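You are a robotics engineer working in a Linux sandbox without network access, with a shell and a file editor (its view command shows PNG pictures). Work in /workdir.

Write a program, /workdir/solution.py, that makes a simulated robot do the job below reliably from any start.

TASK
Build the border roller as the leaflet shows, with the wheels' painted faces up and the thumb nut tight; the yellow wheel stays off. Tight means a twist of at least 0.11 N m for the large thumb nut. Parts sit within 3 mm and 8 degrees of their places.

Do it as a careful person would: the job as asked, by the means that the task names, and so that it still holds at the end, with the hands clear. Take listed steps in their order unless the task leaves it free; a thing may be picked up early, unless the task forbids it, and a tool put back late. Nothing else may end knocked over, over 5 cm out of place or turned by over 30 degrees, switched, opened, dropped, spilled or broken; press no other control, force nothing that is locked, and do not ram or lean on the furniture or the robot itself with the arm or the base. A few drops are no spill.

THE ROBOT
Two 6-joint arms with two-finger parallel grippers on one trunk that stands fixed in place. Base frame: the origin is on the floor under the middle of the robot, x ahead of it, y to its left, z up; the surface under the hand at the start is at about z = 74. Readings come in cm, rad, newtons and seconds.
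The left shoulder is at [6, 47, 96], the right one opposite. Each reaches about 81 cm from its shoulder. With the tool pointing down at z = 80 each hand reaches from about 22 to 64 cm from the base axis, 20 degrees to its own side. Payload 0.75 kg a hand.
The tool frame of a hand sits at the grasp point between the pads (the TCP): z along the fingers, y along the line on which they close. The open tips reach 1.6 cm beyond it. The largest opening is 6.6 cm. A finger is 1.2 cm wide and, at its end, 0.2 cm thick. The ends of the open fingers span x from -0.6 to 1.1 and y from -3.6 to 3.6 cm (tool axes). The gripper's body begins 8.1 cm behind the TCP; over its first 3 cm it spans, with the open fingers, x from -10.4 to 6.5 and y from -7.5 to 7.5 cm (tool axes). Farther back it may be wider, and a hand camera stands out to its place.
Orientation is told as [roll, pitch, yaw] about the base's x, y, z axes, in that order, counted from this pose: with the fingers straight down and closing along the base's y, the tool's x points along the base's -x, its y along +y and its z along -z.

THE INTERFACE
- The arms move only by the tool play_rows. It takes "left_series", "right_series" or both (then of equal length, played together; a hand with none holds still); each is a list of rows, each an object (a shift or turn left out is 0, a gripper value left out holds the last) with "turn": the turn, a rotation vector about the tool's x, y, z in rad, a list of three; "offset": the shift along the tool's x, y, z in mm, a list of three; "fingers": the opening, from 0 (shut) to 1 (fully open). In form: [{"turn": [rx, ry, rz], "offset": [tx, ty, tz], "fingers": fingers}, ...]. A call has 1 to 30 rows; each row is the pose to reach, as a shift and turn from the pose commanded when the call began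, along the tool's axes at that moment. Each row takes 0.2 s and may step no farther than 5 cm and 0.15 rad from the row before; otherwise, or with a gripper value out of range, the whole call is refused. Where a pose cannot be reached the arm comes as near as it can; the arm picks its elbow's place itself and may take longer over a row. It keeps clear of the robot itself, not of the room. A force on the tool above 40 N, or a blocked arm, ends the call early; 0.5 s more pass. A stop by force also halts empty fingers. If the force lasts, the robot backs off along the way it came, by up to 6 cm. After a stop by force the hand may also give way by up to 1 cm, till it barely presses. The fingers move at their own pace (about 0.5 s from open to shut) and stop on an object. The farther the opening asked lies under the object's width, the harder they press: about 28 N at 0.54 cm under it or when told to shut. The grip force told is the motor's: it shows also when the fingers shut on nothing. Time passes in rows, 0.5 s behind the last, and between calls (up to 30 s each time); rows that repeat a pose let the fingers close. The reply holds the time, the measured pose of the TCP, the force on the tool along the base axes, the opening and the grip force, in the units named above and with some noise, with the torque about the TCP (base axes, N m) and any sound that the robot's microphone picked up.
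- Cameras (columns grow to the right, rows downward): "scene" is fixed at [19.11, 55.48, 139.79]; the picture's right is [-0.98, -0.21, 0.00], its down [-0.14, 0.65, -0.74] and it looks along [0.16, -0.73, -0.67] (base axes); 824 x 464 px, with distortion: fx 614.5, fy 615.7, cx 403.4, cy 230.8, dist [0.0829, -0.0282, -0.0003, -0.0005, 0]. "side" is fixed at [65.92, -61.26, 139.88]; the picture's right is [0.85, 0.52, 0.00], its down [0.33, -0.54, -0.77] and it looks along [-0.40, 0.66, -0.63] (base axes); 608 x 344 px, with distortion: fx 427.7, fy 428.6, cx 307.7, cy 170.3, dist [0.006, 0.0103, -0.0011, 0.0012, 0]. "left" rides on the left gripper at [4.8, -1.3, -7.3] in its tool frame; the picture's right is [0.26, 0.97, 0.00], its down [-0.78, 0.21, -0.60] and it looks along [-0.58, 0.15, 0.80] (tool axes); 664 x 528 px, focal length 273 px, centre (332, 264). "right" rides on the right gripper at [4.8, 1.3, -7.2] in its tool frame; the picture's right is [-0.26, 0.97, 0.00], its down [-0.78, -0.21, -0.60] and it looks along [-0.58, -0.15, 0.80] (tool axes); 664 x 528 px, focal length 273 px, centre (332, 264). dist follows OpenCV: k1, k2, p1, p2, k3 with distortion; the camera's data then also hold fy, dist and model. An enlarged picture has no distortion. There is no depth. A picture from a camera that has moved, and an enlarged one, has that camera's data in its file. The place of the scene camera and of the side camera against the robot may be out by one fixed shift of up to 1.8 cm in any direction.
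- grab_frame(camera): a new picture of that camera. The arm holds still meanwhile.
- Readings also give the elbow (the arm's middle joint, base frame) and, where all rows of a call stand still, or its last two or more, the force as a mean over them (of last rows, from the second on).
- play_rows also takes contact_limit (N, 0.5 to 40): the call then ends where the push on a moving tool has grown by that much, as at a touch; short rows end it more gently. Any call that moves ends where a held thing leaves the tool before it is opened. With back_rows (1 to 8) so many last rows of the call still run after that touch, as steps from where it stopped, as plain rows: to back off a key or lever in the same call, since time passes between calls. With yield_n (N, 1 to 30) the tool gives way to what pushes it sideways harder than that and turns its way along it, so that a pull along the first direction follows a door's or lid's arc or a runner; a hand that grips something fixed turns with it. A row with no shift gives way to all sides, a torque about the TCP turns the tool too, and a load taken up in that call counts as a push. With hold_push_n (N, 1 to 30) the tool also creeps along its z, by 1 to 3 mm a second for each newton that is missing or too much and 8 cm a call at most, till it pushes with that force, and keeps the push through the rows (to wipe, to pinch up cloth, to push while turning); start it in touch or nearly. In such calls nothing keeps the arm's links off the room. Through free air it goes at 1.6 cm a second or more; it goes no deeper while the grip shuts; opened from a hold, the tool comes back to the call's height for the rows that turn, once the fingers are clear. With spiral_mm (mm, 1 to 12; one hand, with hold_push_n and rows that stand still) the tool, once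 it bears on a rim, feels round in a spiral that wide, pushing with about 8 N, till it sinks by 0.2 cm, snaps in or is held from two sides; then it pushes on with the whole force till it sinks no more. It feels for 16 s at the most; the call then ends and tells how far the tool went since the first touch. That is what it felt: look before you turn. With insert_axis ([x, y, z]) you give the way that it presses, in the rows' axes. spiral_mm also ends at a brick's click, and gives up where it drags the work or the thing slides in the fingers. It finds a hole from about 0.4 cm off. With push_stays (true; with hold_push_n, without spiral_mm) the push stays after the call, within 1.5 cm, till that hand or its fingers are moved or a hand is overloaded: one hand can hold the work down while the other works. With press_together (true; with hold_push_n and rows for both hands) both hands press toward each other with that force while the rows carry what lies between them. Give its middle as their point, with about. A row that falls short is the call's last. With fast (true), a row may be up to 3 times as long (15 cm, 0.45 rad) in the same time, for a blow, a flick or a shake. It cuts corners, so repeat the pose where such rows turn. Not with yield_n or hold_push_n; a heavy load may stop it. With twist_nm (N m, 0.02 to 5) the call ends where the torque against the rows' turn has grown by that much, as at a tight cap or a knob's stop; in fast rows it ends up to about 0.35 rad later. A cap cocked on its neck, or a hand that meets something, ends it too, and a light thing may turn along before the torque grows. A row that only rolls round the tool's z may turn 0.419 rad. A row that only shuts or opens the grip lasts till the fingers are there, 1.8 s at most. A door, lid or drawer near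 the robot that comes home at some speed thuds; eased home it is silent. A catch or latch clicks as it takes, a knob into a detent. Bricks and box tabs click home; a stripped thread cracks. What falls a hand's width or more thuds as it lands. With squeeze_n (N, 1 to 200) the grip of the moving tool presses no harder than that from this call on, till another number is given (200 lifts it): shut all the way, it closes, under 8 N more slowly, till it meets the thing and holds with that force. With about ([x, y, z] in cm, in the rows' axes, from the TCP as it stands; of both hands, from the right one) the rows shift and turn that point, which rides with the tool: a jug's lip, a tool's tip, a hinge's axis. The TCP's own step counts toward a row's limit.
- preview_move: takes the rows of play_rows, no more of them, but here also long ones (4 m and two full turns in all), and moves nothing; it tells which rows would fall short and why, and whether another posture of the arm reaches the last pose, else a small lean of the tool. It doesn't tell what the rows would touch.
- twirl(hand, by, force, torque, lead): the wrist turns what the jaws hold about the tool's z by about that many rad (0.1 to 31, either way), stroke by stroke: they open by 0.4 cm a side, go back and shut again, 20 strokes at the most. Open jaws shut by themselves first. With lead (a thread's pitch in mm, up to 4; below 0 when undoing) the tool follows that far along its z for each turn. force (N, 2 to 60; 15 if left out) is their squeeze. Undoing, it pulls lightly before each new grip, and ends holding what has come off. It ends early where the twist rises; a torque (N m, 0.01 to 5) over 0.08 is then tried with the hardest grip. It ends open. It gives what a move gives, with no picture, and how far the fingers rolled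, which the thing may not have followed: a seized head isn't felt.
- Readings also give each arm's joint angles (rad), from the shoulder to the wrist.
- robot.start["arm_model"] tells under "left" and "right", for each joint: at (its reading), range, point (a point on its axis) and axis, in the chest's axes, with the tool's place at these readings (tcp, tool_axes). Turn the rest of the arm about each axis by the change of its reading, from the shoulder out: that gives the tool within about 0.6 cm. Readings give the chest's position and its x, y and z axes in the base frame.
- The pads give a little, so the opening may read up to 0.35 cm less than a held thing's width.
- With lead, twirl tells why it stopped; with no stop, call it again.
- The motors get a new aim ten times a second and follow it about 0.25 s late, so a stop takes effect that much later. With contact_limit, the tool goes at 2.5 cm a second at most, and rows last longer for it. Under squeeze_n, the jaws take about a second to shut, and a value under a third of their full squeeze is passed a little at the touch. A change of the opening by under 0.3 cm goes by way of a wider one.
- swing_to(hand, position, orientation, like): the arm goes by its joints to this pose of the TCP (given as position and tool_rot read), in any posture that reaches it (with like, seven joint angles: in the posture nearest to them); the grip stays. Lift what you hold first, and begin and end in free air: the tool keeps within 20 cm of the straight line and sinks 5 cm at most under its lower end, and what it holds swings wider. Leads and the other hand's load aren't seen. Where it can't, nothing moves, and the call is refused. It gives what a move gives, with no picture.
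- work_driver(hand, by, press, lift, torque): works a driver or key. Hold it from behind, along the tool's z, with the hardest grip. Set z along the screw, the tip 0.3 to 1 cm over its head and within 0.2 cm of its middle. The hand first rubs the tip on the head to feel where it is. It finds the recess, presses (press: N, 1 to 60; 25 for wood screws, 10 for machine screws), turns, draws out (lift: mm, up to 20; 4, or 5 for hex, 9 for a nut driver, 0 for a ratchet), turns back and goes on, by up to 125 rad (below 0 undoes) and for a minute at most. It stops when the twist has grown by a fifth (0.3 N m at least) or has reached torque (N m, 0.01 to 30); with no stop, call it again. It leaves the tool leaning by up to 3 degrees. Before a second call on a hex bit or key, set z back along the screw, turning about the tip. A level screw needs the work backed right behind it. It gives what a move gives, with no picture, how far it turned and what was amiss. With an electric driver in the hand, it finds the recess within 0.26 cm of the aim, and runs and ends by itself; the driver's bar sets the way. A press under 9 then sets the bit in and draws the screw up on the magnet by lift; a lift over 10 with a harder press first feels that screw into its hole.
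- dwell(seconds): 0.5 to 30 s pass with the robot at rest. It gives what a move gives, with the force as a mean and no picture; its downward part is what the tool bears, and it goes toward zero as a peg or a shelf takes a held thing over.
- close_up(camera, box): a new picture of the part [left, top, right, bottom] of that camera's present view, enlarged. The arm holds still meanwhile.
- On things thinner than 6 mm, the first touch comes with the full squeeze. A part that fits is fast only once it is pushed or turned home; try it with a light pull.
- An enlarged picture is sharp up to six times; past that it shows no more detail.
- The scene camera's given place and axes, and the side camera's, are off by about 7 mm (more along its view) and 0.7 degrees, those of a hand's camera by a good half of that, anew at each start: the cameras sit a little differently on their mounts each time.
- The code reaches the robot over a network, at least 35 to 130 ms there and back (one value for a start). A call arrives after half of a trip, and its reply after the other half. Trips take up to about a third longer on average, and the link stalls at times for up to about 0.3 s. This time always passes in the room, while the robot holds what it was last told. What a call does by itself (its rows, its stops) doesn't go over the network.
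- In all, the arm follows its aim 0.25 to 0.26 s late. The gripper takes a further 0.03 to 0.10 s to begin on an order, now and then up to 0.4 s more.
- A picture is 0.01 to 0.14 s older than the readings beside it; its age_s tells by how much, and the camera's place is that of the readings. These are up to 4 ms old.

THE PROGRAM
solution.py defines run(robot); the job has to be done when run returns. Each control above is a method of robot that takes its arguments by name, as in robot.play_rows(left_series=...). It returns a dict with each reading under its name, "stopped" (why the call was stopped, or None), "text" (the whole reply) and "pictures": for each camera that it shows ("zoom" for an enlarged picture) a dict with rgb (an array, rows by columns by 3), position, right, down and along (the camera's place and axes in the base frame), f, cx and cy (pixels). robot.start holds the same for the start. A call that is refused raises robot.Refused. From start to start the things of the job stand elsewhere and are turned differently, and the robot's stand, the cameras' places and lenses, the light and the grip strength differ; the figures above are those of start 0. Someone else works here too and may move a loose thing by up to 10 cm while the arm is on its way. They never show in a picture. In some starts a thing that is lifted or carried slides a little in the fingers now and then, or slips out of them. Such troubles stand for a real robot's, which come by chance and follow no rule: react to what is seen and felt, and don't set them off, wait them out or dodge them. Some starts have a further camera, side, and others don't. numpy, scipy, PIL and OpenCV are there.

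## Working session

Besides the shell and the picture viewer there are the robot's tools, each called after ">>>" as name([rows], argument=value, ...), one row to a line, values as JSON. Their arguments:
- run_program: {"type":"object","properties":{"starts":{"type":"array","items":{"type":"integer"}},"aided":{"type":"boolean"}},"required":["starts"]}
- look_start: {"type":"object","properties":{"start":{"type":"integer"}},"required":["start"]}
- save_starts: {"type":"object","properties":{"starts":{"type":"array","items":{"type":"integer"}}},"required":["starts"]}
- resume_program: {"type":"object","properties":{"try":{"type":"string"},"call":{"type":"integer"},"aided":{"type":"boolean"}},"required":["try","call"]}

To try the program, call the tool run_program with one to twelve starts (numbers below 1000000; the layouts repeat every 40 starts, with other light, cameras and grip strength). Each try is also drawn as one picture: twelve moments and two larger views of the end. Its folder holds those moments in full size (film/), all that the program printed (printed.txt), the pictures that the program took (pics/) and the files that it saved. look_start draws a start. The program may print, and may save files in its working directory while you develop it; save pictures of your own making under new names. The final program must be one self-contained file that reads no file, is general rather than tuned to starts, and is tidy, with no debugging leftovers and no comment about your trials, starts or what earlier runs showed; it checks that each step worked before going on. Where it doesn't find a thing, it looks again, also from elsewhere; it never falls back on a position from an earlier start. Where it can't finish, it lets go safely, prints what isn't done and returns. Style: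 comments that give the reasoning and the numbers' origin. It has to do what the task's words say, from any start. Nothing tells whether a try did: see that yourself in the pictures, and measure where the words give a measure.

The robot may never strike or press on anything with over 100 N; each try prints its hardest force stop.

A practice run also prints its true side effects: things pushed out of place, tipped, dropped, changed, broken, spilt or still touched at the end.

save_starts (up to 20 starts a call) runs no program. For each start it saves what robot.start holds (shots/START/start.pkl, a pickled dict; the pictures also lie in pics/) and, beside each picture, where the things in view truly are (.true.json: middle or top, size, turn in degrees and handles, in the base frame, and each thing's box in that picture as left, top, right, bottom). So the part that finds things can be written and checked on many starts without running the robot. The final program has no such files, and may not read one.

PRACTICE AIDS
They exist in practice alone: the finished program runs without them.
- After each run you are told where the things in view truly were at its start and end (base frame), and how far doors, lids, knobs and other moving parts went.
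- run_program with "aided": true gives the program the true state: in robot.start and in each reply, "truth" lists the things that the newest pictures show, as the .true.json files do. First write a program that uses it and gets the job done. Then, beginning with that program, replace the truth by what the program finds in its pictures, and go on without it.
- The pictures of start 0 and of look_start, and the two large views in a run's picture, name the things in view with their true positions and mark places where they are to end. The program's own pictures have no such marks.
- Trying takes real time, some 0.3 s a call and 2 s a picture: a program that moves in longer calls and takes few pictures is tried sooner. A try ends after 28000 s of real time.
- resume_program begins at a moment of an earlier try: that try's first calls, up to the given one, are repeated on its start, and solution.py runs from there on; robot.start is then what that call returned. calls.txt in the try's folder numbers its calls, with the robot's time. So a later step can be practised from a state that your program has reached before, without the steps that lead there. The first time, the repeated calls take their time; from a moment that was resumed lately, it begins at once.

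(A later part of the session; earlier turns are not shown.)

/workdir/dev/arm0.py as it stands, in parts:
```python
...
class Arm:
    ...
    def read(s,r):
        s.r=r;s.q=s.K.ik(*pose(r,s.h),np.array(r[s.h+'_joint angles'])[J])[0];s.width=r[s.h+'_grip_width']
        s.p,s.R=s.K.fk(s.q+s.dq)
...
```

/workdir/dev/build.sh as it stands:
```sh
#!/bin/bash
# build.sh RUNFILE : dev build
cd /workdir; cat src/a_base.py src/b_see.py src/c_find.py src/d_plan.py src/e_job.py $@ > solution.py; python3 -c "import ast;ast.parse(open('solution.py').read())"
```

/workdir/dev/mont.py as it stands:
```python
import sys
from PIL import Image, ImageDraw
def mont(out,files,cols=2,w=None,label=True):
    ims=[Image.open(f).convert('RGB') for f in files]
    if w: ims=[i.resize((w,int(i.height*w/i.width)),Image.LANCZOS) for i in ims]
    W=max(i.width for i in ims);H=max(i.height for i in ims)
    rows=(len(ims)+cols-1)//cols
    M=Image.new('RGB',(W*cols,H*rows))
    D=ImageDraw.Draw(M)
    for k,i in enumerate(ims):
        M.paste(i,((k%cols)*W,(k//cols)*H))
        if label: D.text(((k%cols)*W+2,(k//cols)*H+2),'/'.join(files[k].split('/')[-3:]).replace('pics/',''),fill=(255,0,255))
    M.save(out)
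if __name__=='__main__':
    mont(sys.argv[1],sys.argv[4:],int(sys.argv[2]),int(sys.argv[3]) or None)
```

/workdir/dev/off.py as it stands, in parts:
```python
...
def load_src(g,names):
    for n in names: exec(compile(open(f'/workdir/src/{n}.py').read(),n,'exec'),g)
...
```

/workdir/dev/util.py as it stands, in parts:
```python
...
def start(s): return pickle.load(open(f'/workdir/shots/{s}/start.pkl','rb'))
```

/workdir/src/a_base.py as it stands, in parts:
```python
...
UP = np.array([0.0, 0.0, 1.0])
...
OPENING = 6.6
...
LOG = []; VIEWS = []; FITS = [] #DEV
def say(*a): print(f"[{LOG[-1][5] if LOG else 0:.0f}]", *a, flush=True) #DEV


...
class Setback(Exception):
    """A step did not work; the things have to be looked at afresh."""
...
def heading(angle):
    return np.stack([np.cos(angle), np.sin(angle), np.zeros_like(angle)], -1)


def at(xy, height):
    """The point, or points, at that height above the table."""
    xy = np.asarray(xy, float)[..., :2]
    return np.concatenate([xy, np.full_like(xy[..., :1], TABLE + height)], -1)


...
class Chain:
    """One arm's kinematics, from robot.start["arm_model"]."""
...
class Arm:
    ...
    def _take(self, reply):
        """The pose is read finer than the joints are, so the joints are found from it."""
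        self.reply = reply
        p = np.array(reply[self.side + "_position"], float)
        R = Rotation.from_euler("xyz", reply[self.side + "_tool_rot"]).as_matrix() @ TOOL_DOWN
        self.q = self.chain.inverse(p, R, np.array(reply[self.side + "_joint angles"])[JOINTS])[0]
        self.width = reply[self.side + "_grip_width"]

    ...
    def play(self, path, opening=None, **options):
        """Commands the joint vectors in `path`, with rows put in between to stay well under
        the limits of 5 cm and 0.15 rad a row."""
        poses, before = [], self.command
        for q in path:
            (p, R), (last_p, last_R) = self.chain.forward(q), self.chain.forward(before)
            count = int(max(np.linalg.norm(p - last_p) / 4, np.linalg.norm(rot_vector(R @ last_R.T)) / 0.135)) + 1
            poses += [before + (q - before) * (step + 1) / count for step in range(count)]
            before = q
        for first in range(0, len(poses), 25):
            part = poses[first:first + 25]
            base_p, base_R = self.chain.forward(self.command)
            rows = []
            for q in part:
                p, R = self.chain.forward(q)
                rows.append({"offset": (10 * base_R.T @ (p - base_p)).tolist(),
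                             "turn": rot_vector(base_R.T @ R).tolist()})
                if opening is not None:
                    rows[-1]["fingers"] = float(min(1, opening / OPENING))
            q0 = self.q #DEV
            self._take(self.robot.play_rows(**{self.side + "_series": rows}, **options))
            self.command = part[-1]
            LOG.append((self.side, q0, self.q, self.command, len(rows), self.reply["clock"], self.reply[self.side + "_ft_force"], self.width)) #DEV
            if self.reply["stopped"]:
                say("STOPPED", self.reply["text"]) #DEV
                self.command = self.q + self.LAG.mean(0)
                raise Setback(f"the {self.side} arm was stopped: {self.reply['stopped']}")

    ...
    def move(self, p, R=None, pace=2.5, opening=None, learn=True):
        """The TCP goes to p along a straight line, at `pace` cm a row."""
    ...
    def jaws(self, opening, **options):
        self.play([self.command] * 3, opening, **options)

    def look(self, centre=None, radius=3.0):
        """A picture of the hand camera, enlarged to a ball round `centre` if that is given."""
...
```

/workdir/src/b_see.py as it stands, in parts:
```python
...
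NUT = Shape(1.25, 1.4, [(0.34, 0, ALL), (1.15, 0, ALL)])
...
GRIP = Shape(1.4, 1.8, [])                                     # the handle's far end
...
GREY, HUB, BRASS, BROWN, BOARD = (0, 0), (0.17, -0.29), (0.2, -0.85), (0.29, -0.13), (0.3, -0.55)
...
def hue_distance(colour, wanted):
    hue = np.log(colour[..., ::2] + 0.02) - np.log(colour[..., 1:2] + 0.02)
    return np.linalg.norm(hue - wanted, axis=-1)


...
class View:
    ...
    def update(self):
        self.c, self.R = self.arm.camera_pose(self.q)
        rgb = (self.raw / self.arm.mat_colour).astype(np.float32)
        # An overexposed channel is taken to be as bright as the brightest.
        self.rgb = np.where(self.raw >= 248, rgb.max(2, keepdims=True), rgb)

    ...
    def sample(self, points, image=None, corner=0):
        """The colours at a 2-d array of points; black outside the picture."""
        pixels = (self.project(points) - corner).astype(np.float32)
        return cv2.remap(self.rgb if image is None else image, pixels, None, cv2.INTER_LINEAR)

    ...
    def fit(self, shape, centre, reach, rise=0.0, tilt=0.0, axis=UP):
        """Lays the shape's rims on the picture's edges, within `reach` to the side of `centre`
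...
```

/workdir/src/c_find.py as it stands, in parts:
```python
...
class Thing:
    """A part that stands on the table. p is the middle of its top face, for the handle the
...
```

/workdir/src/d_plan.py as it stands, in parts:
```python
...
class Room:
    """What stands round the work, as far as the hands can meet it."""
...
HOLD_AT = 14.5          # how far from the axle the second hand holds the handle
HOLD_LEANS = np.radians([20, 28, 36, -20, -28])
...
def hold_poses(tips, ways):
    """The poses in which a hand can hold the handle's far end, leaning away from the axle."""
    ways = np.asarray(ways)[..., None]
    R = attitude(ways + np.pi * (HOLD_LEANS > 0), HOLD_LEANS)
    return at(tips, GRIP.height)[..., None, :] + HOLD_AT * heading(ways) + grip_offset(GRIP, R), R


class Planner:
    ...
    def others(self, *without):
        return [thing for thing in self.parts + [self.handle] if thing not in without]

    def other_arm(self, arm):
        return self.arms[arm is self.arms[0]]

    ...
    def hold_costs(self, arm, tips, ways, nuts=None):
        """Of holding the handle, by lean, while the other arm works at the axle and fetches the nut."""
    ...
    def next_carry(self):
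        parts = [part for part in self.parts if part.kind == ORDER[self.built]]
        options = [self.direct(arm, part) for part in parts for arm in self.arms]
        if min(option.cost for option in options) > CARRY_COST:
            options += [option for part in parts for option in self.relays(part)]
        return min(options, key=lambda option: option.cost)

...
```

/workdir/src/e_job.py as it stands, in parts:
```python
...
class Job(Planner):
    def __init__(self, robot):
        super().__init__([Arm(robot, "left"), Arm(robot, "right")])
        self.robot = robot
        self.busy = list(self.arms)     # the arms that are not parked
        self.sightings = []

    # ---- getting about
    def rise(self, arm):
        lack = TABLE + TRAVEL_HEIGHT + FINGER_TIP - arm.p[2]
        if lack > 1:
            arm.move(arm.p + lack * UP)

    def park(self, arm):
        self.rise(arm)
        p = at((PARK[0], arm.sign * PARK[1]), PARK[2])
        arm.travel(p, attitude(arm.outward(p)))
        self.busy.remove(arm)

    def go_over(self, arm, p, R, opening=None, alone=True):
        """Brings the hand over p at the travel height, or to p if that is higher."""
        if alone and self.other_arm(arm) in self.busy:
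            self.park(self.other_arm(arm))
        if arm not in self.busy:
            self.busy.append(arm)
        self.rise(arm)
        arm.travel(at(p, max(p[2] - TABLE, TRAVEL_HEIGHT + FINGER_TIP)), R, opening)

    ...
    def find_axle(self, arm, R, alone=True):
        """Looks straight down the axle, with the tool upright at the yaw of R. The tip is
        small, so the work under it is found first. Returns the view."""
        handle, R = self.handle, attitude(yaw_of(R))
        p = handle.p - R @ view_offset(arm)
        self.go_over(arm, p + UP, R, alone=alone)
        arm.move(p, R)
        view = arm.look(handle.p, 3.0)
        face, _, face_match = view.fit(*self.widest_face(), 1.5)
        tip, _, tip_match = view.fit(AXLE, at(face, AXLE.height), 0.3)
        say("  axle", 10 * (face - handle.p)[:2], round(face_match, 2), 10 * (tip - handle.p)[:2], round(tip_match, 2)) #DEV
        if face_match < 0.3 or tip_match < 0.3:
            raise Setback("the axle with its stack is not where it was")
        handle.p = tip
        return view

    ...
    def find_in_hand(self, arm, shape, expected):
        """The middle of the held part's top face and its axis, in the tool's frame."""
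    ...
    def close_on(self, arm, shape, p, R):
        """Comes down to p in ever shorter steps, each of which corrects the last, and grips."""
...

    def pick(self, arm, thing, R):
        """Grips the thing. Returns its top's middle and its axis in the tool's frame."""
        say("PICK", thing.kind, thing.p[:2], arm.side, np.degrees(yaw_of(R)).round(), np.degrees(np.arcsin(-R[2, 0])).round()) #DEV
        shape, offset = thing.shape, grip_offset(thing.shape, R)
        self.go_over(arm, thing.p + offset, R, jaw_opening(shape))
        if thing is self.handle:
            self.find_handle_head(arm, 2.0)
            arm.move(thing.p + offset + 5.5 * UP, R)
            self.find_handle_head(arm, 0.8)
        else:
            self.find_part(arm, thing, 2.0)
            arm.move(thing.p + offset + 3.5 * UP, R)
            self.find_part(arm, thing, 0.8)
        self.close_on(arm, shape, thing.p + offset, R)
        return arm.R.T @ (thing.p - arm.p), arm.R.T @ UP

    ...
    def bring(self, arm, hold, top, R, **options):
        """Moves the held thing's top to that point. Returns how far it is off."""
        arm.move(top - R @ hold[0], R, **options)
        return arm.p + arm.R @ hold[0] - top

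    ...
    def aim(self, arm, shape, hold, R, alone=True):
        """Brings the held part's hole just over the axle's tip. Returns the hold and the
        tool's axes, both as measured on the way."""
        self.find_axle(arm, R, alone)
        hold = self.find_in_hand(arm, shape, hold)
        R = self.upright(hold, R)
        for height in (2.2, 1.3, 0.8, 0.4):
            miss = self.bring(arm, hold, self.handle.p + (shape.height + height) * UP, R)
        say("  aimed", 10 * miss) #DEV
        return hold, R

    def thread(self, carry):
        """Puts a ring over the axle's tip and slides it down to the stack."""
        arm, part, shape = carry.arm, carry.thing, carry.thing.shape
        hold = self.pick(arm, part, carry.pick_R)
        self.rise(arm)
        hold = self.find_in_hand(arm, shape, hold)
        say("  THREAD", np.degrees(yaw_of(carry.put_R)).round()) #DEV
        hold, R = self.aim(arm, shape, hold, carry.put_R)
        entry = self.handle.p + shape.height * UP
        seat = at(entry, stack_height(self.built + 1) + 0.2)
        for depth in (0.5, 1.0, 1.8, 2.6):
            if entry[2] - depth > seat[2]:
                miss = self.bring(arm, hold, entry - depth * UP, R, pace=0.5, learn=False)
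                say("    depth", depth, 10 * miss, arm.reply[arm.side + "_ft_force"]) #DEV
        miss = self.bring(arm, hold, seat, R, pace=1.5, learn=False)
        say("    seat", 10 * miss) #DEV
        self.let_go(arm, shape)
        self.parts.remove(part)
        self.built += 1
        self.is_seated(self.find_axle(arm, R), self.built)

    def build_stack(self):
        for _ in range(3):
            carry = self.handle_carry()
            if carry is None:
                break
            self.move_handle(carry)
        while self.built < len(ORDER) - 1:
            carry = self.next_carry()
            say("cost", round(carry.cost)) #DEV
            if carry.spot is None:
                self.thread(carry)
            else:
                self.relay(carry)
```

```bash
cd /workdir; ls runs/012_start4/film runs/012_start4/pics | tail -32 | tr '\n' ' '; python3 dev/mont.py dev/m.png 3 600 $(ls runs/012_start4/pics/*right.png | tail -1) $(ls runs/012_start4/film/* | tail -2) $(ls runs/012_start18/pics/*right.png | tail -2)  $(ls runs/012_start3/pics/*left.png | tail -1); tail -12 runs/012_start4/calls.txt | cut -c1-250; grep -h -A1 "PICK handle" -A7 runs/012_start{3,18,13}/printed.txt | cut -c1-150
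```

```text
013_left.json 013_left.png 016_left.json 016_left.png 018_left.json 018_left.png 021_left.json 021_left.png 023_left.json 023_left.png 027_right.json 027_right.png 029_right.json 029_right.png 032_right.json 032_right.png 034_right.json 034_right.png 037_right.json 037_right.png 039_right.json 039_right.png 042_right.json 042_right.png 044_right.json 044_right.png 047_zoom.json 047_zoom.png 049_zoom.json 049_zoom.png 056_right.json 056_right.png 36 56.0 s grab_frame
37 70.8 s play_rows
38 70.9 s close_up
39 72.1 s play_rows
40 72.2 s close_up
41 73.5 s play_rows
42 74.5 s play_rows
43 75.6 s play_rows
44 77.0 s play_rows
45 78.5 s play_rows
46 78.6 s grab_frame
47 80.9 s play_rows
[55] PICK handle [50.8 20.2] left -0.0 -0.0
[72]   head [ 1.09 -0.25] 0.54
[74]   head [ 0.27 -0.13] 0.58
[78]   closed 0.69 [-0.16  0.81 -2.04]
[78]   to [30.  2.] -105.00000000000007
[88]   set down [ 1.28 -0.3   2.48]
[91]   head [ 1.03 -0.82] 0.57
[91] cost 1
--
[53] PICK handle [35.8 -2.8] right 15.0 0.0
[69]   head [-1.05  1.77] 0.56
[70]   head [ 0.1  -0.14] 0.51
[75]   closed 0.69 [ 0.44 -1.17 -2.02]
[75]   to [24.  0.] 90.00000000000006
[83]   set down [ 1.01 -0.25  0.74]
[86]   head [ 0.55 -0.19] 0.6
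[86] cost 0
--
[55] PICK handle [26.   4.2] left -75.0 0.0
[72]   head [-0.64  1.76] 0.54
[73]   head [-0.03 -0.35] 0.55
[78]   closed 0.69 [ 0.47  0.99 -1.32]
[78]   to [24.  2.] 30.000000000000018
[85]   set down [-1.18 -0.85  0.85]
[88]   head [0.99 0.72] 0.55
[88] cost 0
```

View /workdir/dev/m.png

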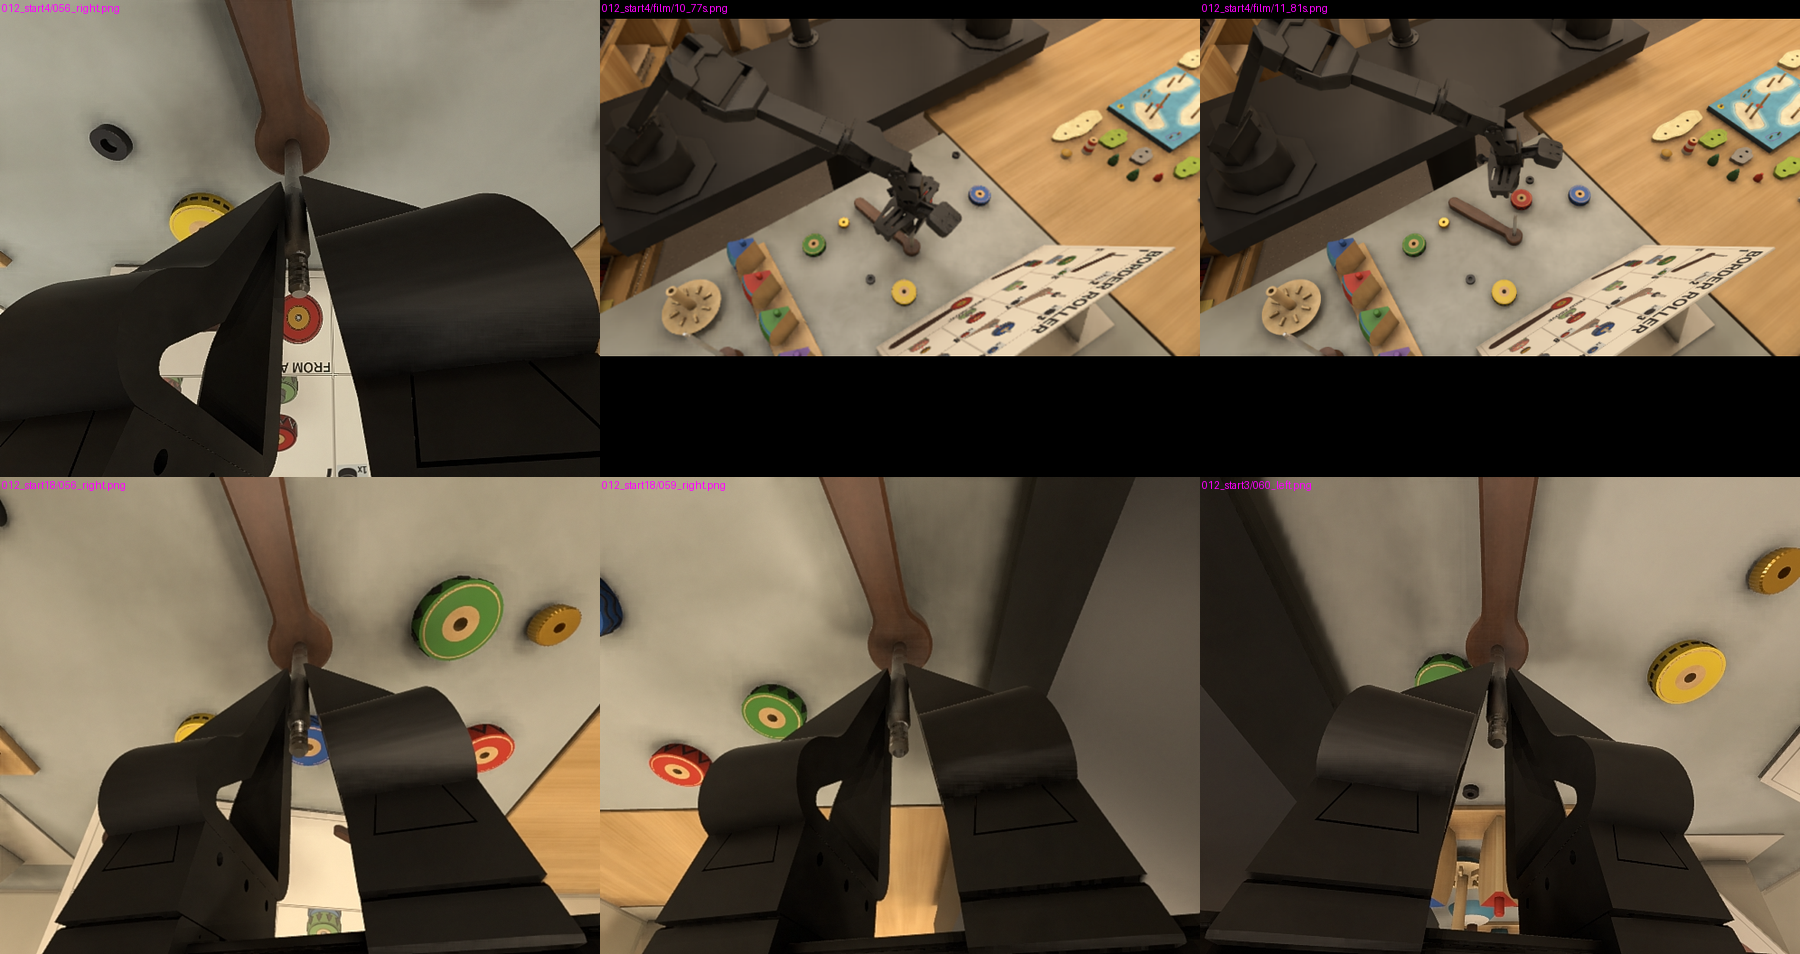

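```bash
cd /workdir; python3 - <<'E'
a=open('src/a_base.py').read()
a=a.replace('''def say(*a): print(f"[{LOG[-1][5] if LOG else 0:.0f}]", *a, flush=True) #DEV''','''def say(*a): print(f"[{LOG[-1][5] if LOG else 0:.0f}]", *a, file=open("dev.txt", "a"), flush=True) #DEV''')
a=a.replace('''say("STOPPED", self.reply["text"]) #DEV''','''say("STOPPED", self.reply["stopped"], self.p, self.width, self.reply[self.side + "_ft_force"]) #DEV''')
open('src/a_base.py','w').write(a)
e=open('src/e_job.py').read()
e=e.replace('''    def pick(self, arm, thing, R):''','''    def pick(self, arm, thing, R):''')
e=e.replace('''    def go_over(self, arm, p, R, opening=None, alone=True):''','''    def go_over(self, arm, p, R, opening=None):''')
e=e.replace('''        if alone and self.other_arm(arm) in self.busy:
            self.park(self.other_arm(arm))
''','''        other = self.other_arm(arm)
        if other in self.busy and other is not self.holder:
            self.park(other)
''')
e=e.replace(', alone=True','').replace(', alone=alone','').replace('self.find_axle(arm, R, alone)','self.find_axle(arm, R)')
e=e.replace('''        self.sightings = []
''','''        self.holder = None              # the arm that holds the handle down
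        self.sightings = []
''')
e=e.replace('''    def build_stack(self):''','''    def find_way(self, arm):
        """Looks across the handle's far end for its heading."""
        turns = np.radians(np.arange(-20, 20.1, 0.5))
        points = at(self.handle.p, 1.2) + np.linspace(12, 16, 9)[:, None, None] * heading(self.handle.way + turns)
        colours = arm.look().sample(points)
        brown = np.median(hue_distance(colours, BROWN), axis=0) < 0.2
        say("  way", "".join(".#"[int(b)] for b in brown), np.degrees(turns[brown].mean())) #DEV
        if not 2 < np.radians(0.5) * brown.sum() * HOLD_AT < 4:
            raise Setback("the handle's far end is not where it was")
        self.handle.way += turns[brown].mean()

    def hold_handle(self, arm, nut):
        """Grips the handle's far end, so that the work cannot turn along with the nut."""
        handle = self.handle
        lean = self.hold_costs(arm, handle.p, handle.way, nut.p).argmin()
        say("HOLD", arm.side, np.degrees(HOLD_LEANS[lean])) #DEV
        p, R = (values[lean] for values in hold_poses(handle.p, handle.way))
        self.go_over(arm, p, R, OPENING)
        self.find_way(arm)
        p, R = (values[lean] for values in hold_poses(handle.p, handle.way))
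        arm.move(p + 4 * UP, R)
        arm.look() #DEV
        self.close_on(arm, GRIP, p, R)
        self.holder = arm

    def build_stack(self):''')
open('src/e_job.py','w').write(e)
E
cat > dev/resume_head.py <<'E'


def load(robot, name):
    S = pickle.load(open(name, "rb"))
    class F: start = S["start"]
    job = Job(F); job.robot = robot
    for k, a in enumerate(job.arms):
        a.robot = robot; a.errors, a.lag, a.command, a.mat_colour, a.clear = (S[n][k] for n in ("errors", "lag", "command", "mat", "clear")); a._take(robot.start)
    job.busy = [a for a in job.arms if a.side in S["busy"]]
    job.holder = ([a for a in job.arms if a.side == S.get("holder")] + [None])[0]
    T = [Thing(*t) for t in S["things"]]; job.parts, job.handle = T[:-1], T[-1]
    job.room = Room.__new__(Room); vars(job.room).update(S["room"]); job.built = S["built"]; job.S = S
    return job


def dump(job, name, **more):
    S = dict(errors=[a.errors for a in job.arms], lag=[a.lag for a in job.arms], command=[a.command for a in job.arms], mat=[a.mat_colour for a in job.arms], clear=[a.clear for a in job.arms],
             busy=[a.side for a in job.busy], things=[(t.kind, t.p, t.way) for t in job.others()], room=vars(job.room), built=job.built, start=job.S["start"] if hasattr(job, "S") else job.robot.start,
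             holder=job.holder and job.holder.side, **more)
    pickle.dump(S, open(name, "wb"))


def brief(reply, side):
    return " | ".join(l for l in reply["text"].split("\\n") if not l.startswith(("chest", "left" if side == "right" else "right")) and "elbow" not in l)
E
sed -i 's/split("\\\\n")/split("\\n")/' dev/resume_head.py
cat > dev/run2.py <<'E'


def run(robot):
    job = load(robot, "/workdir/runs/012_start18/state.pkl")
    try:
        carry = job.next_carry(); arm, nut = carry.arm, carry.thing
        job.hold_handle(job.other_arm(arm), nut)
        hold = job.pick(arm, nut, carry.pick_R)
        job.rise(arm)
        hold = job.find_in_hand(arm, NUT, hold)
        hold, R = job.aim(arm, NUT, hold, carry.put_R)
        dump(job, "state.pkl", hold=hold, R=R, side=arm.side)
    except (Setback, Trouble) as e:
        print("FAILED", e)
    finally:
        pickle.dump((LOG, VIEWS, FITS), open("log.pkl", "wb"))
        print(open("dev.txt").read())
E
dev/build.sh dev/resume_head.py dev/run2.py; tail -3 runs/012_start18/calls.txt
```

```text
226 299.2 s play_rows
227 300.2 s play_rows
228 300.2 s close_up
```

>>> resume_program(try="012_start18", call=228)

```text
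start 18: the program ran to its end; ended at 332 s after 27 calls; force stops 0; side effects: roller handle is still touched; roller nut is still touched; picture: runs/013_start18/film.png
truly, at the start (base frame, cm): roller handle middle [28.1, -5.2, 79.1], turned -165.0 degrees; black spacer middle [19.9, -19.0, 74.4], turned 49.0 degrees; blue wave wheel middle [45.9, -2.6, 74.8], turned 7.0 degrees; black spacer middle [29.0, -20.7, 74.4], turned 43.0 degrees; green tree wheel middle [35.1, 7.0, 74.8], turned -101.0 degrees; black spacer middle [29.2, -26.5, 74.4], turned 48.0 degrees; red hill wheel middle [46.9, 13.6, 74.8], turned -53.0 degrees; large thumb nut middle [35.5, 13.6, 74.7], turned -74.0 degrees; yellow road wheel middle [45.7, -12.0, 74.8], turned -129.0 degrees; red globe segment middle [30.6, -35.3, 79.9], turned -90.0 degrees; green globe segment middle [38.8, -35.3, 79.9], turned -90.0 degrees; blue globe segment middle [22.4, -35.3, 79.9], turned -90.0 degrees; purple globe segment middle [47.0, -35.3, 79.9], turned -90.0 degrees; drying board middle [34.7, -35.0, 74.9], turned -90.0 degrees; model hut middle [38.8, 42.8, 75.3], turned 180.0 degrees; leaflet middle [66.6, -6.6, 87.3], turned -100.0 degrees
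truly, at the end (base frame, cm): roller handle middle [26.6, -7.8, 79.1], turned -75.0 degrees; black spacer middle [24.5, -0.1, 81.0], turned -84.0 degrees; blue wave wheel middle [24.4, -0.1, 77.4], turned 81.0 degrees; black spacer middle [24.4, -0.1, 76.2], turned 93.0 degrees; green tree wheel middle [24.4, -0.1, 79.8], turned -86.0 degrees; black spacer middle [24.4, -0.1, 78.6], turned 4.0 degrees; red hill wheel middle [24.4, -0.1, 82.2], turned 67.0 degrees; large thumb nut middle [24.4, 0.0, 85.5], turned -74.0 degrees; yellow road wheel middle [45.7, -12.0, 74.8], turned -129.0 degrees; drying board middle [34.7, -35.0, 74.9], turned -90.0 degrees; red globe segment middle [30.6, -35.3, 79.9], turned -90.0 degrees; blue globe segment middle [22.4, -35.3, 79.9], turned -90.0 degrees; green globe segment middle [38.8, -35.3, 79.9], turned -90.0 degrees; purple globe segment middle [47.0, -35.3, 79.9], turned -90.0 degrees; globe pillar middle [38.2, -45.5, 84.0], turned 180.0 degrees; south cap middle [24.7, -48.0, 79.3], turned -90.0 degrees
[0] HOLD right 28.0
[308]   way .............................#######################............................. -1.0371373961294077e-16
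[314]   closed 2.68 [1.93 2.1  0.36]
[314] PICK nut [35.2  13.96] left -45.0 0.0
[316]   find nut [0.52 0.02] 0.63 nut
[318]   find nut [ 0.47 -0.48] 0.72 nut
[323]   closed 2.29 [ 1.24 -1.27  0.24]
[325]   in hand [-1.31  0.71 -0.15] [ 0.35 -0.05 -0.  ] 0.85 at [0.05 0.07 0.51] w 2.29
[328]   axle [1.14 1.05] 0.88 [1.   1.29] 0.87
[328]   in hand [ 0.19 -0.07 -0.27] [-1.14 -0.16  0.01] 0.86 at [0.07 0.07 0.48] w 2.29
[332]   aimed [-0.06  0.92  1.66]
```

```bash
cd /workdir; tail -3 runs/013_start18/calls.txt; cat > dev/run3.py <<'E'


def run(robot):
    job = load(robot, "/workdir/runs/013_start18/state.pkl"); S = job.S
    arm = job.arms[S["side"] == "right"]; hold, R = S["hold"], S["R"]
    def where(): return 10 * (arm.p + arm.R @ hold[0] - NUT.height * UP - job.handle.p)
    try:
        entry = job.handle.p + NUT.height * UP
        for depth in (0.0, 0.3, 0.6):
            job.bring(arm, hold, entry - depth * UP, R, pace=0.5, learn=False)
            print(depth, where(), arm.reply[arm.side + "_ft_force"])
        arm.look()
        for k in range(3):
            r = robot.twirl(hand=arm.side, by=6.28, lead=1.0, force=15); arm._take(r)
            print(brief(r, arm.side), where(), sep="\n")
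            arm.look()
    except (Setback, Trouble) as e:
        print("FAILED", e)
    finally:
        pickle.dump((LOG, VIEWS, FITS), open("log.pkl", "wb"))
E
dev/build.sh dev/resume_head.py dev/run3.py
```

```text
253 330.5 s play_rows
254 331.5 s play_rows
255 332.4 s play_rows
```

View /workdir/runs/013_start18/film.png

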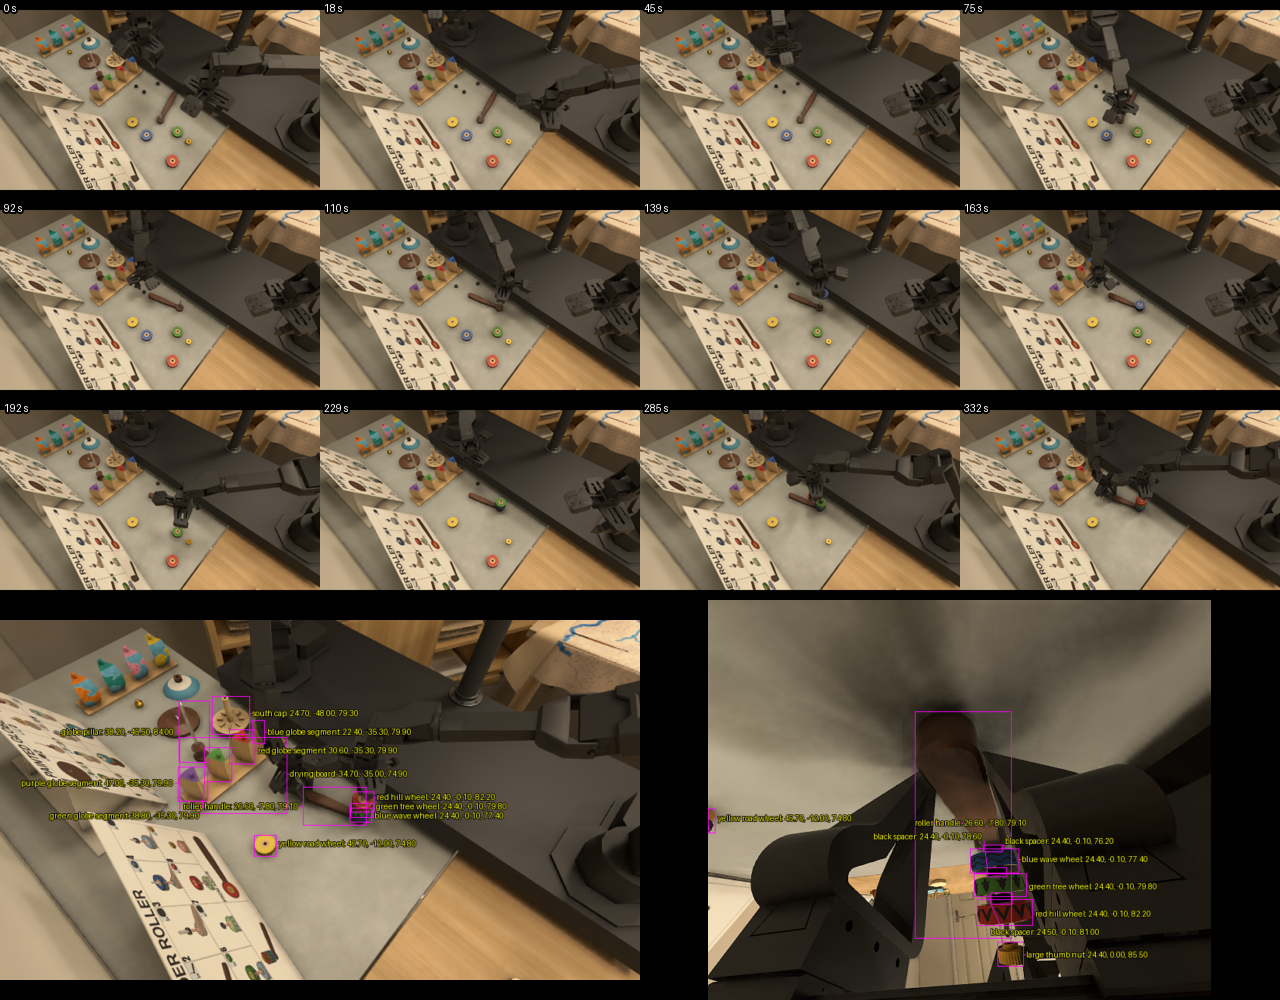

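>>> resume_program(try="013_start18", call=255)

```text
start 18: the program ran to its end; ended at 474 s after 10 calls; force stops 0; side effects: roller handle is still touched; picture: runs/014_start18/film.png
truly, at the start (base frame, cm): roller handle middle [28.1, -5.2, 79.1], turned -165.0 degrees; black spacer middle [19.9, -19.0, 74.4], turned 49.0 degrees; blue wave wheel middle [45.9, -2.6, 74.8], turned 7.0 degrees; black spacer middle [29.0, -20.7, 74.4], turned 43.0 degrees; green tree wheel middle [35.1, 7.0, 74.8], turned -101.0 degrees; black spacer middle [29.2, -26.5, 74.4], turned 48.0 degrees; red hill wheel middle [46.9, 13.6, 74.8], turned -53.0 degrees; large thumb nut middle [35.5, 13.6, 74.7], turned -74.0 degrees; yellow road wheel middle [45.7, -12.0, 74.8], turned -129.0 degrees; red globe segment middle [30.6, -35.3, 79.9], turned -90.0 degrees; green globe segment middle [38.8, -35.3, 79.9], turned -90.0 degrees; blue globe segment middle [22.4, -35.3, 79.9], turned -90.0 degrees; purple globe segment middle [47.0, -35.3, 79.9], turned -90.0 degrees; drying board middle [34.7, -35.0, 74.9], turned -90.0 degrees; model hut middle [38.8, 42.8, 75.3], turned 180.0 degrees; leaflet middle [66.6, -6.6, 87.3], turned -100.0 degrees
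truly, at the end (base frame, cm): roller handle middle [26.7, -7.7, 79.2], turned -74.0 degrees; black spacer middle [24.5, -0.1, 81.0], turned -102.0 degrees; blue wave wheel middle [24.5, -0.1, 77.4], turned 80.0 degrees; black spacer middle [24.5, 0.0, 76.2], turned 92.0 degrees; green tree wheel middle [24.5, 0.0, 79.8], turned -86.0 degrees; black spacer middle [24.5, 0.0, 78.6], turned 4.0 degrees; red hill wheel middle [24.5, -0.1, 82.2], turned 46.0 degrees; large thumb nut middle [24.5, 0.0, 84.4], turned 109.0 degrees; yellow road wheel middle [45.7, -12.0, 74.8], turned -129.0 degrees; drying board middle [34.7, -35.0, 74.9], turned -90.0 degrees; red globe segment middle [30.6, -35.3, 79.9], turned -90.0 degrees; blue globe segment middle [22.4, -35.3, 79.9], turned -90.0 degrees; green globe segment middle [38.8, -35.3, 79.9], turned -90.0 degrees; purple globe segment middle [47.0, -35.3, 79.9], turned -90.0 degrees; globe pillar middle [38.2, -45.5, 84.0], turned 180.0 degrees; south cap middle [24.7, -48.0, 79.3], turned -90.0 degrees
0.0 [-0.5  -1.32  1.44] [0.6, -1.6, 4.8]
0.3 [ 0.82 -0.42 -0.99] [-0.1, -2.7, 4.2]
0.6 [-0.05 -0.42 -4.56] [2.4, -3.8, 6.4]
clock: 363.9 | left_position: [23.68, -0.4, 85.91] | left_tool_rot: [0.007, 0.052, 2.016] | left_ft_force: [4.1, -4.2, 2.1] | left_moment: [0.17, 0.24, 0.0] | left_grip_width: 2.39 | left_grasp_force: 13.3 | left_joint angles: [1.213, 0.6, 0.0, 1.367, 0.002, 1.122, -3.058] | fingers rolled: 3.019 | strokes: 5 | stopped: the arm has no room for the strokes
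[-3.67  1.18 -3.18]
clock: 396.9 | left_position: [23.85, -0.33, 85.71] | left_tool_rot: [-0.011, 0.059, 2.002] | left_ft_force: [5.1, -7.2, 3.0] | left_moment: [0.23, 0.28, 0.07] | left_grip_width: 2.39 | left_grasp_force: 13.5 | left_joint angles: [1.216, 0.597, 0.0, 1.377, -0.017, 1.107, -3.058] | fingers rolled: 0.244 | strokes: 3 | stopped: the arm has no room for the strokes
[-1.83  1.87 -5.14]
clock: 473.7 | left_position: [24.0, -0.74, 82.41] | left_tool_rot: [0.016, 0.059, 2.686] | left_ft_force: [-0.3, 2.1, 2.6] | left_mean force: [-0.15, 2.07, 3.26] | left_moment: [0.19, 0.01, 0.04] | left_grip_width: 6.59 | left_grasp_force: 0.0 | left_joint angles: [1.222, 0.665, 0.0, 1.377, -0.035, 1.047, -2.36] | fingers rolled: 0.332 | strokes: 3
[  0.36  -2.2  -38.02]
```

```bash
cd /workdir; cat > dev/run3.py <<'E'


def roll(arm, angle, pace, opening=None, **options):
    count = int(abs(angle) / pace) + 1
    rows = [{"turn": [0, 0, float(angle * min(k + 1, count) / count)]} for k in range(count + 1)]
    r = arm.robot.play_rows(**{arm.side + "_series": rows}, **options); q0 = arm.q; arm._take(r)
    arm.command = arm.command + np.r_[np.zeros(5), -arm.sign * angle]
    print(f"  roll {angle:.2f} t={r['clock']} q7 {q0[5]:.3f}->{arm.q[5]:.3f} cmd {arm.command[5]:.3f} M", r[arm.side + "_moment"], "F", r[arm.side + "_ft_force"], "w", arm.width, r[arm.side + "_grasp_force"], r["stopped"], r["text"].split("\n")[-1] if "chest" not in r["text"].split("\n")[-1] else "")
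    return r


def run(robot):
    job = load(robot, "/workdir/runs/013_start18/state.pkl"); S = job.S
    arm = job.arms[S["side"] == "right"]; hold, R = S["hold"], S["R"]
    def where(): return 10 * (arm.p + arm.R @ hold[0] - NUT.height * UP - job.handle.p)
    try:
        entry = job.handle.p + NUT.height * UP
        for depth in (0.0, 0.3, 0.6, 0.9):
            job.bring(arm, hold, entry - depth * UP, R, pace=0.5, learn=False)
            print(depth, where(), arm.reply[arm.side + "_ft_force"])
        print(arm.q, arm.chain.limits[5], arm.chain.axes[5], arm.chain.tool[:, 2])
        for s in (1, -1):
            print(robot.preview_move(**{arm.side + "_series": [{"turn": [0, 0, s * .3 * (k + 1)]} for k in range(12)]})["text"][-600:])
        top = entry - 0.5 * UP
        for k in range(11):
            r = roll(arm, arm.sign * arm.command[5] + 2.6, 0.3, twist_nm=0.1)
            arm.jaws(3.6)
            top, _, match = arm.look(top, 2.2).fit(NUT, top, 0.4, 0.5)
            print(k, "nut", 10 * (top - entry), round(match, 2), "hand", where())
            job.other_arm(arm).look(top, 3)
            if r["stopped"]: break
            roll(arm, arm.sign * arm.command[5] - 2.6, 0.4)
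            arm.jaws(0, squeeze_n=12)
    except (Setback, Trouble) as e:
        print("FAILED", e)
    finally:
        pickle.dump((LOG, VIEWS, FITS), open("log.pkl", "wb"))
E
dev/build.sh dev/resume_head.py dev/run3.py; python3 - <<'E'
import sys;sys.path.insert(0,'/workdir/dev')
from off import *
load_src(globals(),['a_base'])
for h in('left','right'):
    c=Chain(start(18),h);print(h,c.axes[5]@c.tool[:,2],np.cross(c.tcp-c.points[5],c.axes[5]),c.limits[5])
E
```

```text
left -0.999999678364228 [ 0.   -0.01 -0.  ] [-3.05  3.05]
right 0.9999996715831809 [-0.01  0.01 -0.  ] [-3.05  3.05]
```

>>> resume_program(try="013_start18", call=255)

```text
start 18: the program ran to its end; ended at 436 s after 52 calls; force stops 0; side effects: roller handle is still touched; picture: runs/015_start18/film.png
truly, at the start (base frame, cm): roller handle middle [28.1, -5.2, 79.1], turned -165.0 degrees; black spacer middle [19.9, -19.0, 74.4], turned 49.0 degrees; blue wave wheel middle [45.9, -2.6, 74.8], turned 7.0 degrees; black spacer middle [29.0, -20.7, 74.4], turned 43.0 degrees; green tree wheel middle [35.1, 7.0, 74.8], turned -101.0 degrees; black spacer middle [29.2, -26.5, 74.4], turned 48.0 degrees; red hill wheel middle [46.9, 13.6, 74.8], turned -53.0 degrees; large thumb nut middle [35.5, 13.6, 74.7], turned -74.0 degrees; yellow road wheel middle [45.7, -12.0, 74.8], turned -129.0 degrees; red globe segment middle [30.6, -35.3, 79.9], turned -90.0 degrees; green globe segment middle [38.8, -35.3, 79.9], turned -90.0 degrees; blue globe segment middle [22.4, -35.3, 79.9], turned -90.0 degrees; purple globe segment middle [47.0, -35.3, 79.9], turned -90.0 degrees; drying board middle [34.7, -35.0, 74.9], turned -90.0 degrees; model hut middle [38.8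, 42.8, 75.3], turned 180.0 degrees; leaflet middle [66.6, -6.6, 87.3], turned -100.0 degrees
truly, at the end (base frame, cm): roller handle middle [26.7, -7.7, 79.2], turned -75.0 degrees; black spacer middle [24.5, 0.0, 81.0], turned -133.0 degrees; blue wave wheel middle [24.5, 0.0, 77.4], turned 79.0 degrees; black spacer middle [24.5, 0.0, 76.2], turned 91.0 degrees; green tree wheel middle [24.5, 0.0, 79.8], turned -88.0 degrees; black spacer middle [24.5, 0.0, 78.6], turned 2.0 degrees; red hill wheel middle [24.5, 0.0, 82.2], turned -43.0 degrees; large thumb nut middle [24.5, 0.0, 83.8], turned -55.0 degrees; yellow road wheel middle [45.7, -12.0, 74.8], turned -129.0 degrees; drying board middle [34.7, -35.0, 74.9], turned -90.0 degrees; red globe segment middle [30.6, -35.3, 79.9], turned -90.0 degrees; blue globe segment middle [22.4, -35.3, 79.9], turned -90.0 degrees; green globe segment middle [38.8, -35.3, 79.9], turned -90.0 degrees; purple globe segment middle [47.0, -35.3, 79.9], turned -90.0 degrees; globe pillar middle [38.2, -45.5, 84.0], turned 180.0 degrees; south cap middle [24.7, -48.0, 79.3], turned -90.0 degrees
e arm reaches the last pose)
left hand would fall short: row 10, 11, 12 (row 10: joint 6 at its end (1 is at the shoulder); short by 0.1 cm and 0.314 rad; another posture of the arm reaches the last pose)
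  roll 2.98 t=340.6 q7 0.376->-2.590 cmd -2.600 M [0.43, 0.17, 0.03] F [-1.2, 0.3, 13.9] w 2.23 26.9 None 
0 nut [ 1.29 -0.29 -5.23] 0.93 hand [ 0.5  -1.42 -7.32]
  roll -5.20 t=345.9 q7 -2.598->2.593 cmd 2.600 M [-0.08, -0.07, -0.03] F [-1.5, 2.4, 1.7] w 3.64 0.0 None 
  roll 5.20 t=353.7 q7 2.603->-2.588 cmd -2.600 M [-0.35, -0.01, 0.09] F [-3.1, 9.9, -0.2] w 2.43 9.8 None 
1 nut [ 0.52  0.02 -6.09] 0.93 hand [  1.48  -0.89 -11.89]
  roll -5.20 t=359.0 q7 -2.595->2.597 cmd 2.600 M [0.1, 0.01, -0.05] F [-0.2, 1.9, 1.6] w 3.61 0.0 None 
  roll 5.20 t=368.1 q7 2.598->-2.593 cmd -2.600 M [0.12, 0.03, 0.06] F [-0.1, -0.3, 0.4] w 2.27 9.5 None 
2 nut [-0.13  0.72 -6.87] 0.93 hand [  1.17  -0.47 -12.87]
  roll -5.20 t=373.5 q7 -2.602->2.598 cmd 2.600 M [-0.19, -0.06, -0.03] F [-1.9, 5.0, -1.0] w 3.57 0.1 None 
  roll 5.20 t=379.6 q7 2.599->-2.590 cmd -2.600 M [-0.09, 0.07, 0.06] F [-2.2, 6.3, 0.0] w 2.41 9.6 None 
3 nut [-0.28  0.86 -7.67] 0.93 hand [  1.    -0.68 -13.97]
  roll -5.20 t=384.9 q7 -2.592->2.595 cmd 2.600 M [-0.25, -0.09, 0.0] F [-0.4, 1.5, -0.3] w 3.61 0.0 None 
  roll 5.20 t=394.0 q7 2.598->-2.599 cmd -2.600 M [-0.21, -0.12, 0.02] F [-1.1, 2.1, 0.1] w 2.25 10.7 None 
4 nut [-0.7   1.26 -8.32] 0.92 hand [  0.96   0.25 -14.25]
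  roll -5.20 t=399.4 q7 -2.598->2.599 cmd 2.600 M [0.23, 0.16, 0.01] F [1.0, -1.5, 0.1] w 3.56 0.0 None 
  roll 5.20 t=409.1 q7 2.599->-2.594 cmd -2.600 M [-0.3, -0.03, 0.05] F [-2.7, 8.1, -0.3] w 2.42 10.6 None 
5 nut [ 0.21  1.12 -9.1 ] 0.84 hand [  1.46  -0.15 -14.86]
  roll -5.20 t=414.4 q7 -2.598->2.602 cmd 2.600 M [-0.25, -0.12, 0.01] F [-0.8, 3.7, -1.2] w 3.63 0.1 None 
  roll 5.20 t=423.4 q7 2.602->-2.593 cmd -2.600 M [-0.26, -0.22, 0.03] F [-3.0, 6.3, 0.7] w 2.26 10.0 None 
6 nut [-0.47  1.86 -9.95] 0.84 hand [  1.95  -0.26 -15.17]
  roll -5.20 t=428.5 q7 -2.598->2.597 cmd 2.600 M [0.27, 0.09, -0.03] F [3.2, -7.2, 2.3] w 3.66 0.0 None 
  roll 5.20 t=434.7 q7 2.597->-1.339 cmd -2.600 M [-0.19, -0.18, -0.03] F [-1.1, 3.0, 0.5] w 2.38 8.1 stopped in row 16 (left hand): the torque grew by the amount asked; the commanded pose is now the measured one stopped in row 16 (left hand): the torque grew by the amount asked; the commanded pose is now the measured one
7 nut [ -0.45  -0.32 -11.32] 0.79 hand [  3.32   2.66 -14.81]
```

```bash
cd /workdir; ls runs/015_start18/pics/*.png | tr '\n' ' '; python3 dev/mont.py dev/m.png 3 640 $(ls runs/015_start18/pics/*zoom.png | sed -n '1p;2p;10p;14p;15p;16p')
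```

```text
runs/015_start18/pics/302_zoom.png runs/015_start18/pics/303_zoom.png runs/015_start18/pics/309_zoom.png runs/015_start18/pics/310_zoom.png runs/015_start18/pics/315_zoom.png runs/015_start18/pics/316_zoom.png runs/015_start18/pics/322_zoom.png runs/015_start18/pics/323_zoom.png runs/015_start18/pics/329_zoom.png runs/015_start18/pics/330_zoom.png runs/015_start18/pics/335_zoom.png runs/015_start18/pics/336_zoom.png runs/015_start18/pics/342_zoom.png runs/015_start18/pics/343_zoom.png runs/015_start18/pics/348_zoom.png runs/015_start18/pics/349_zoom.png 
```

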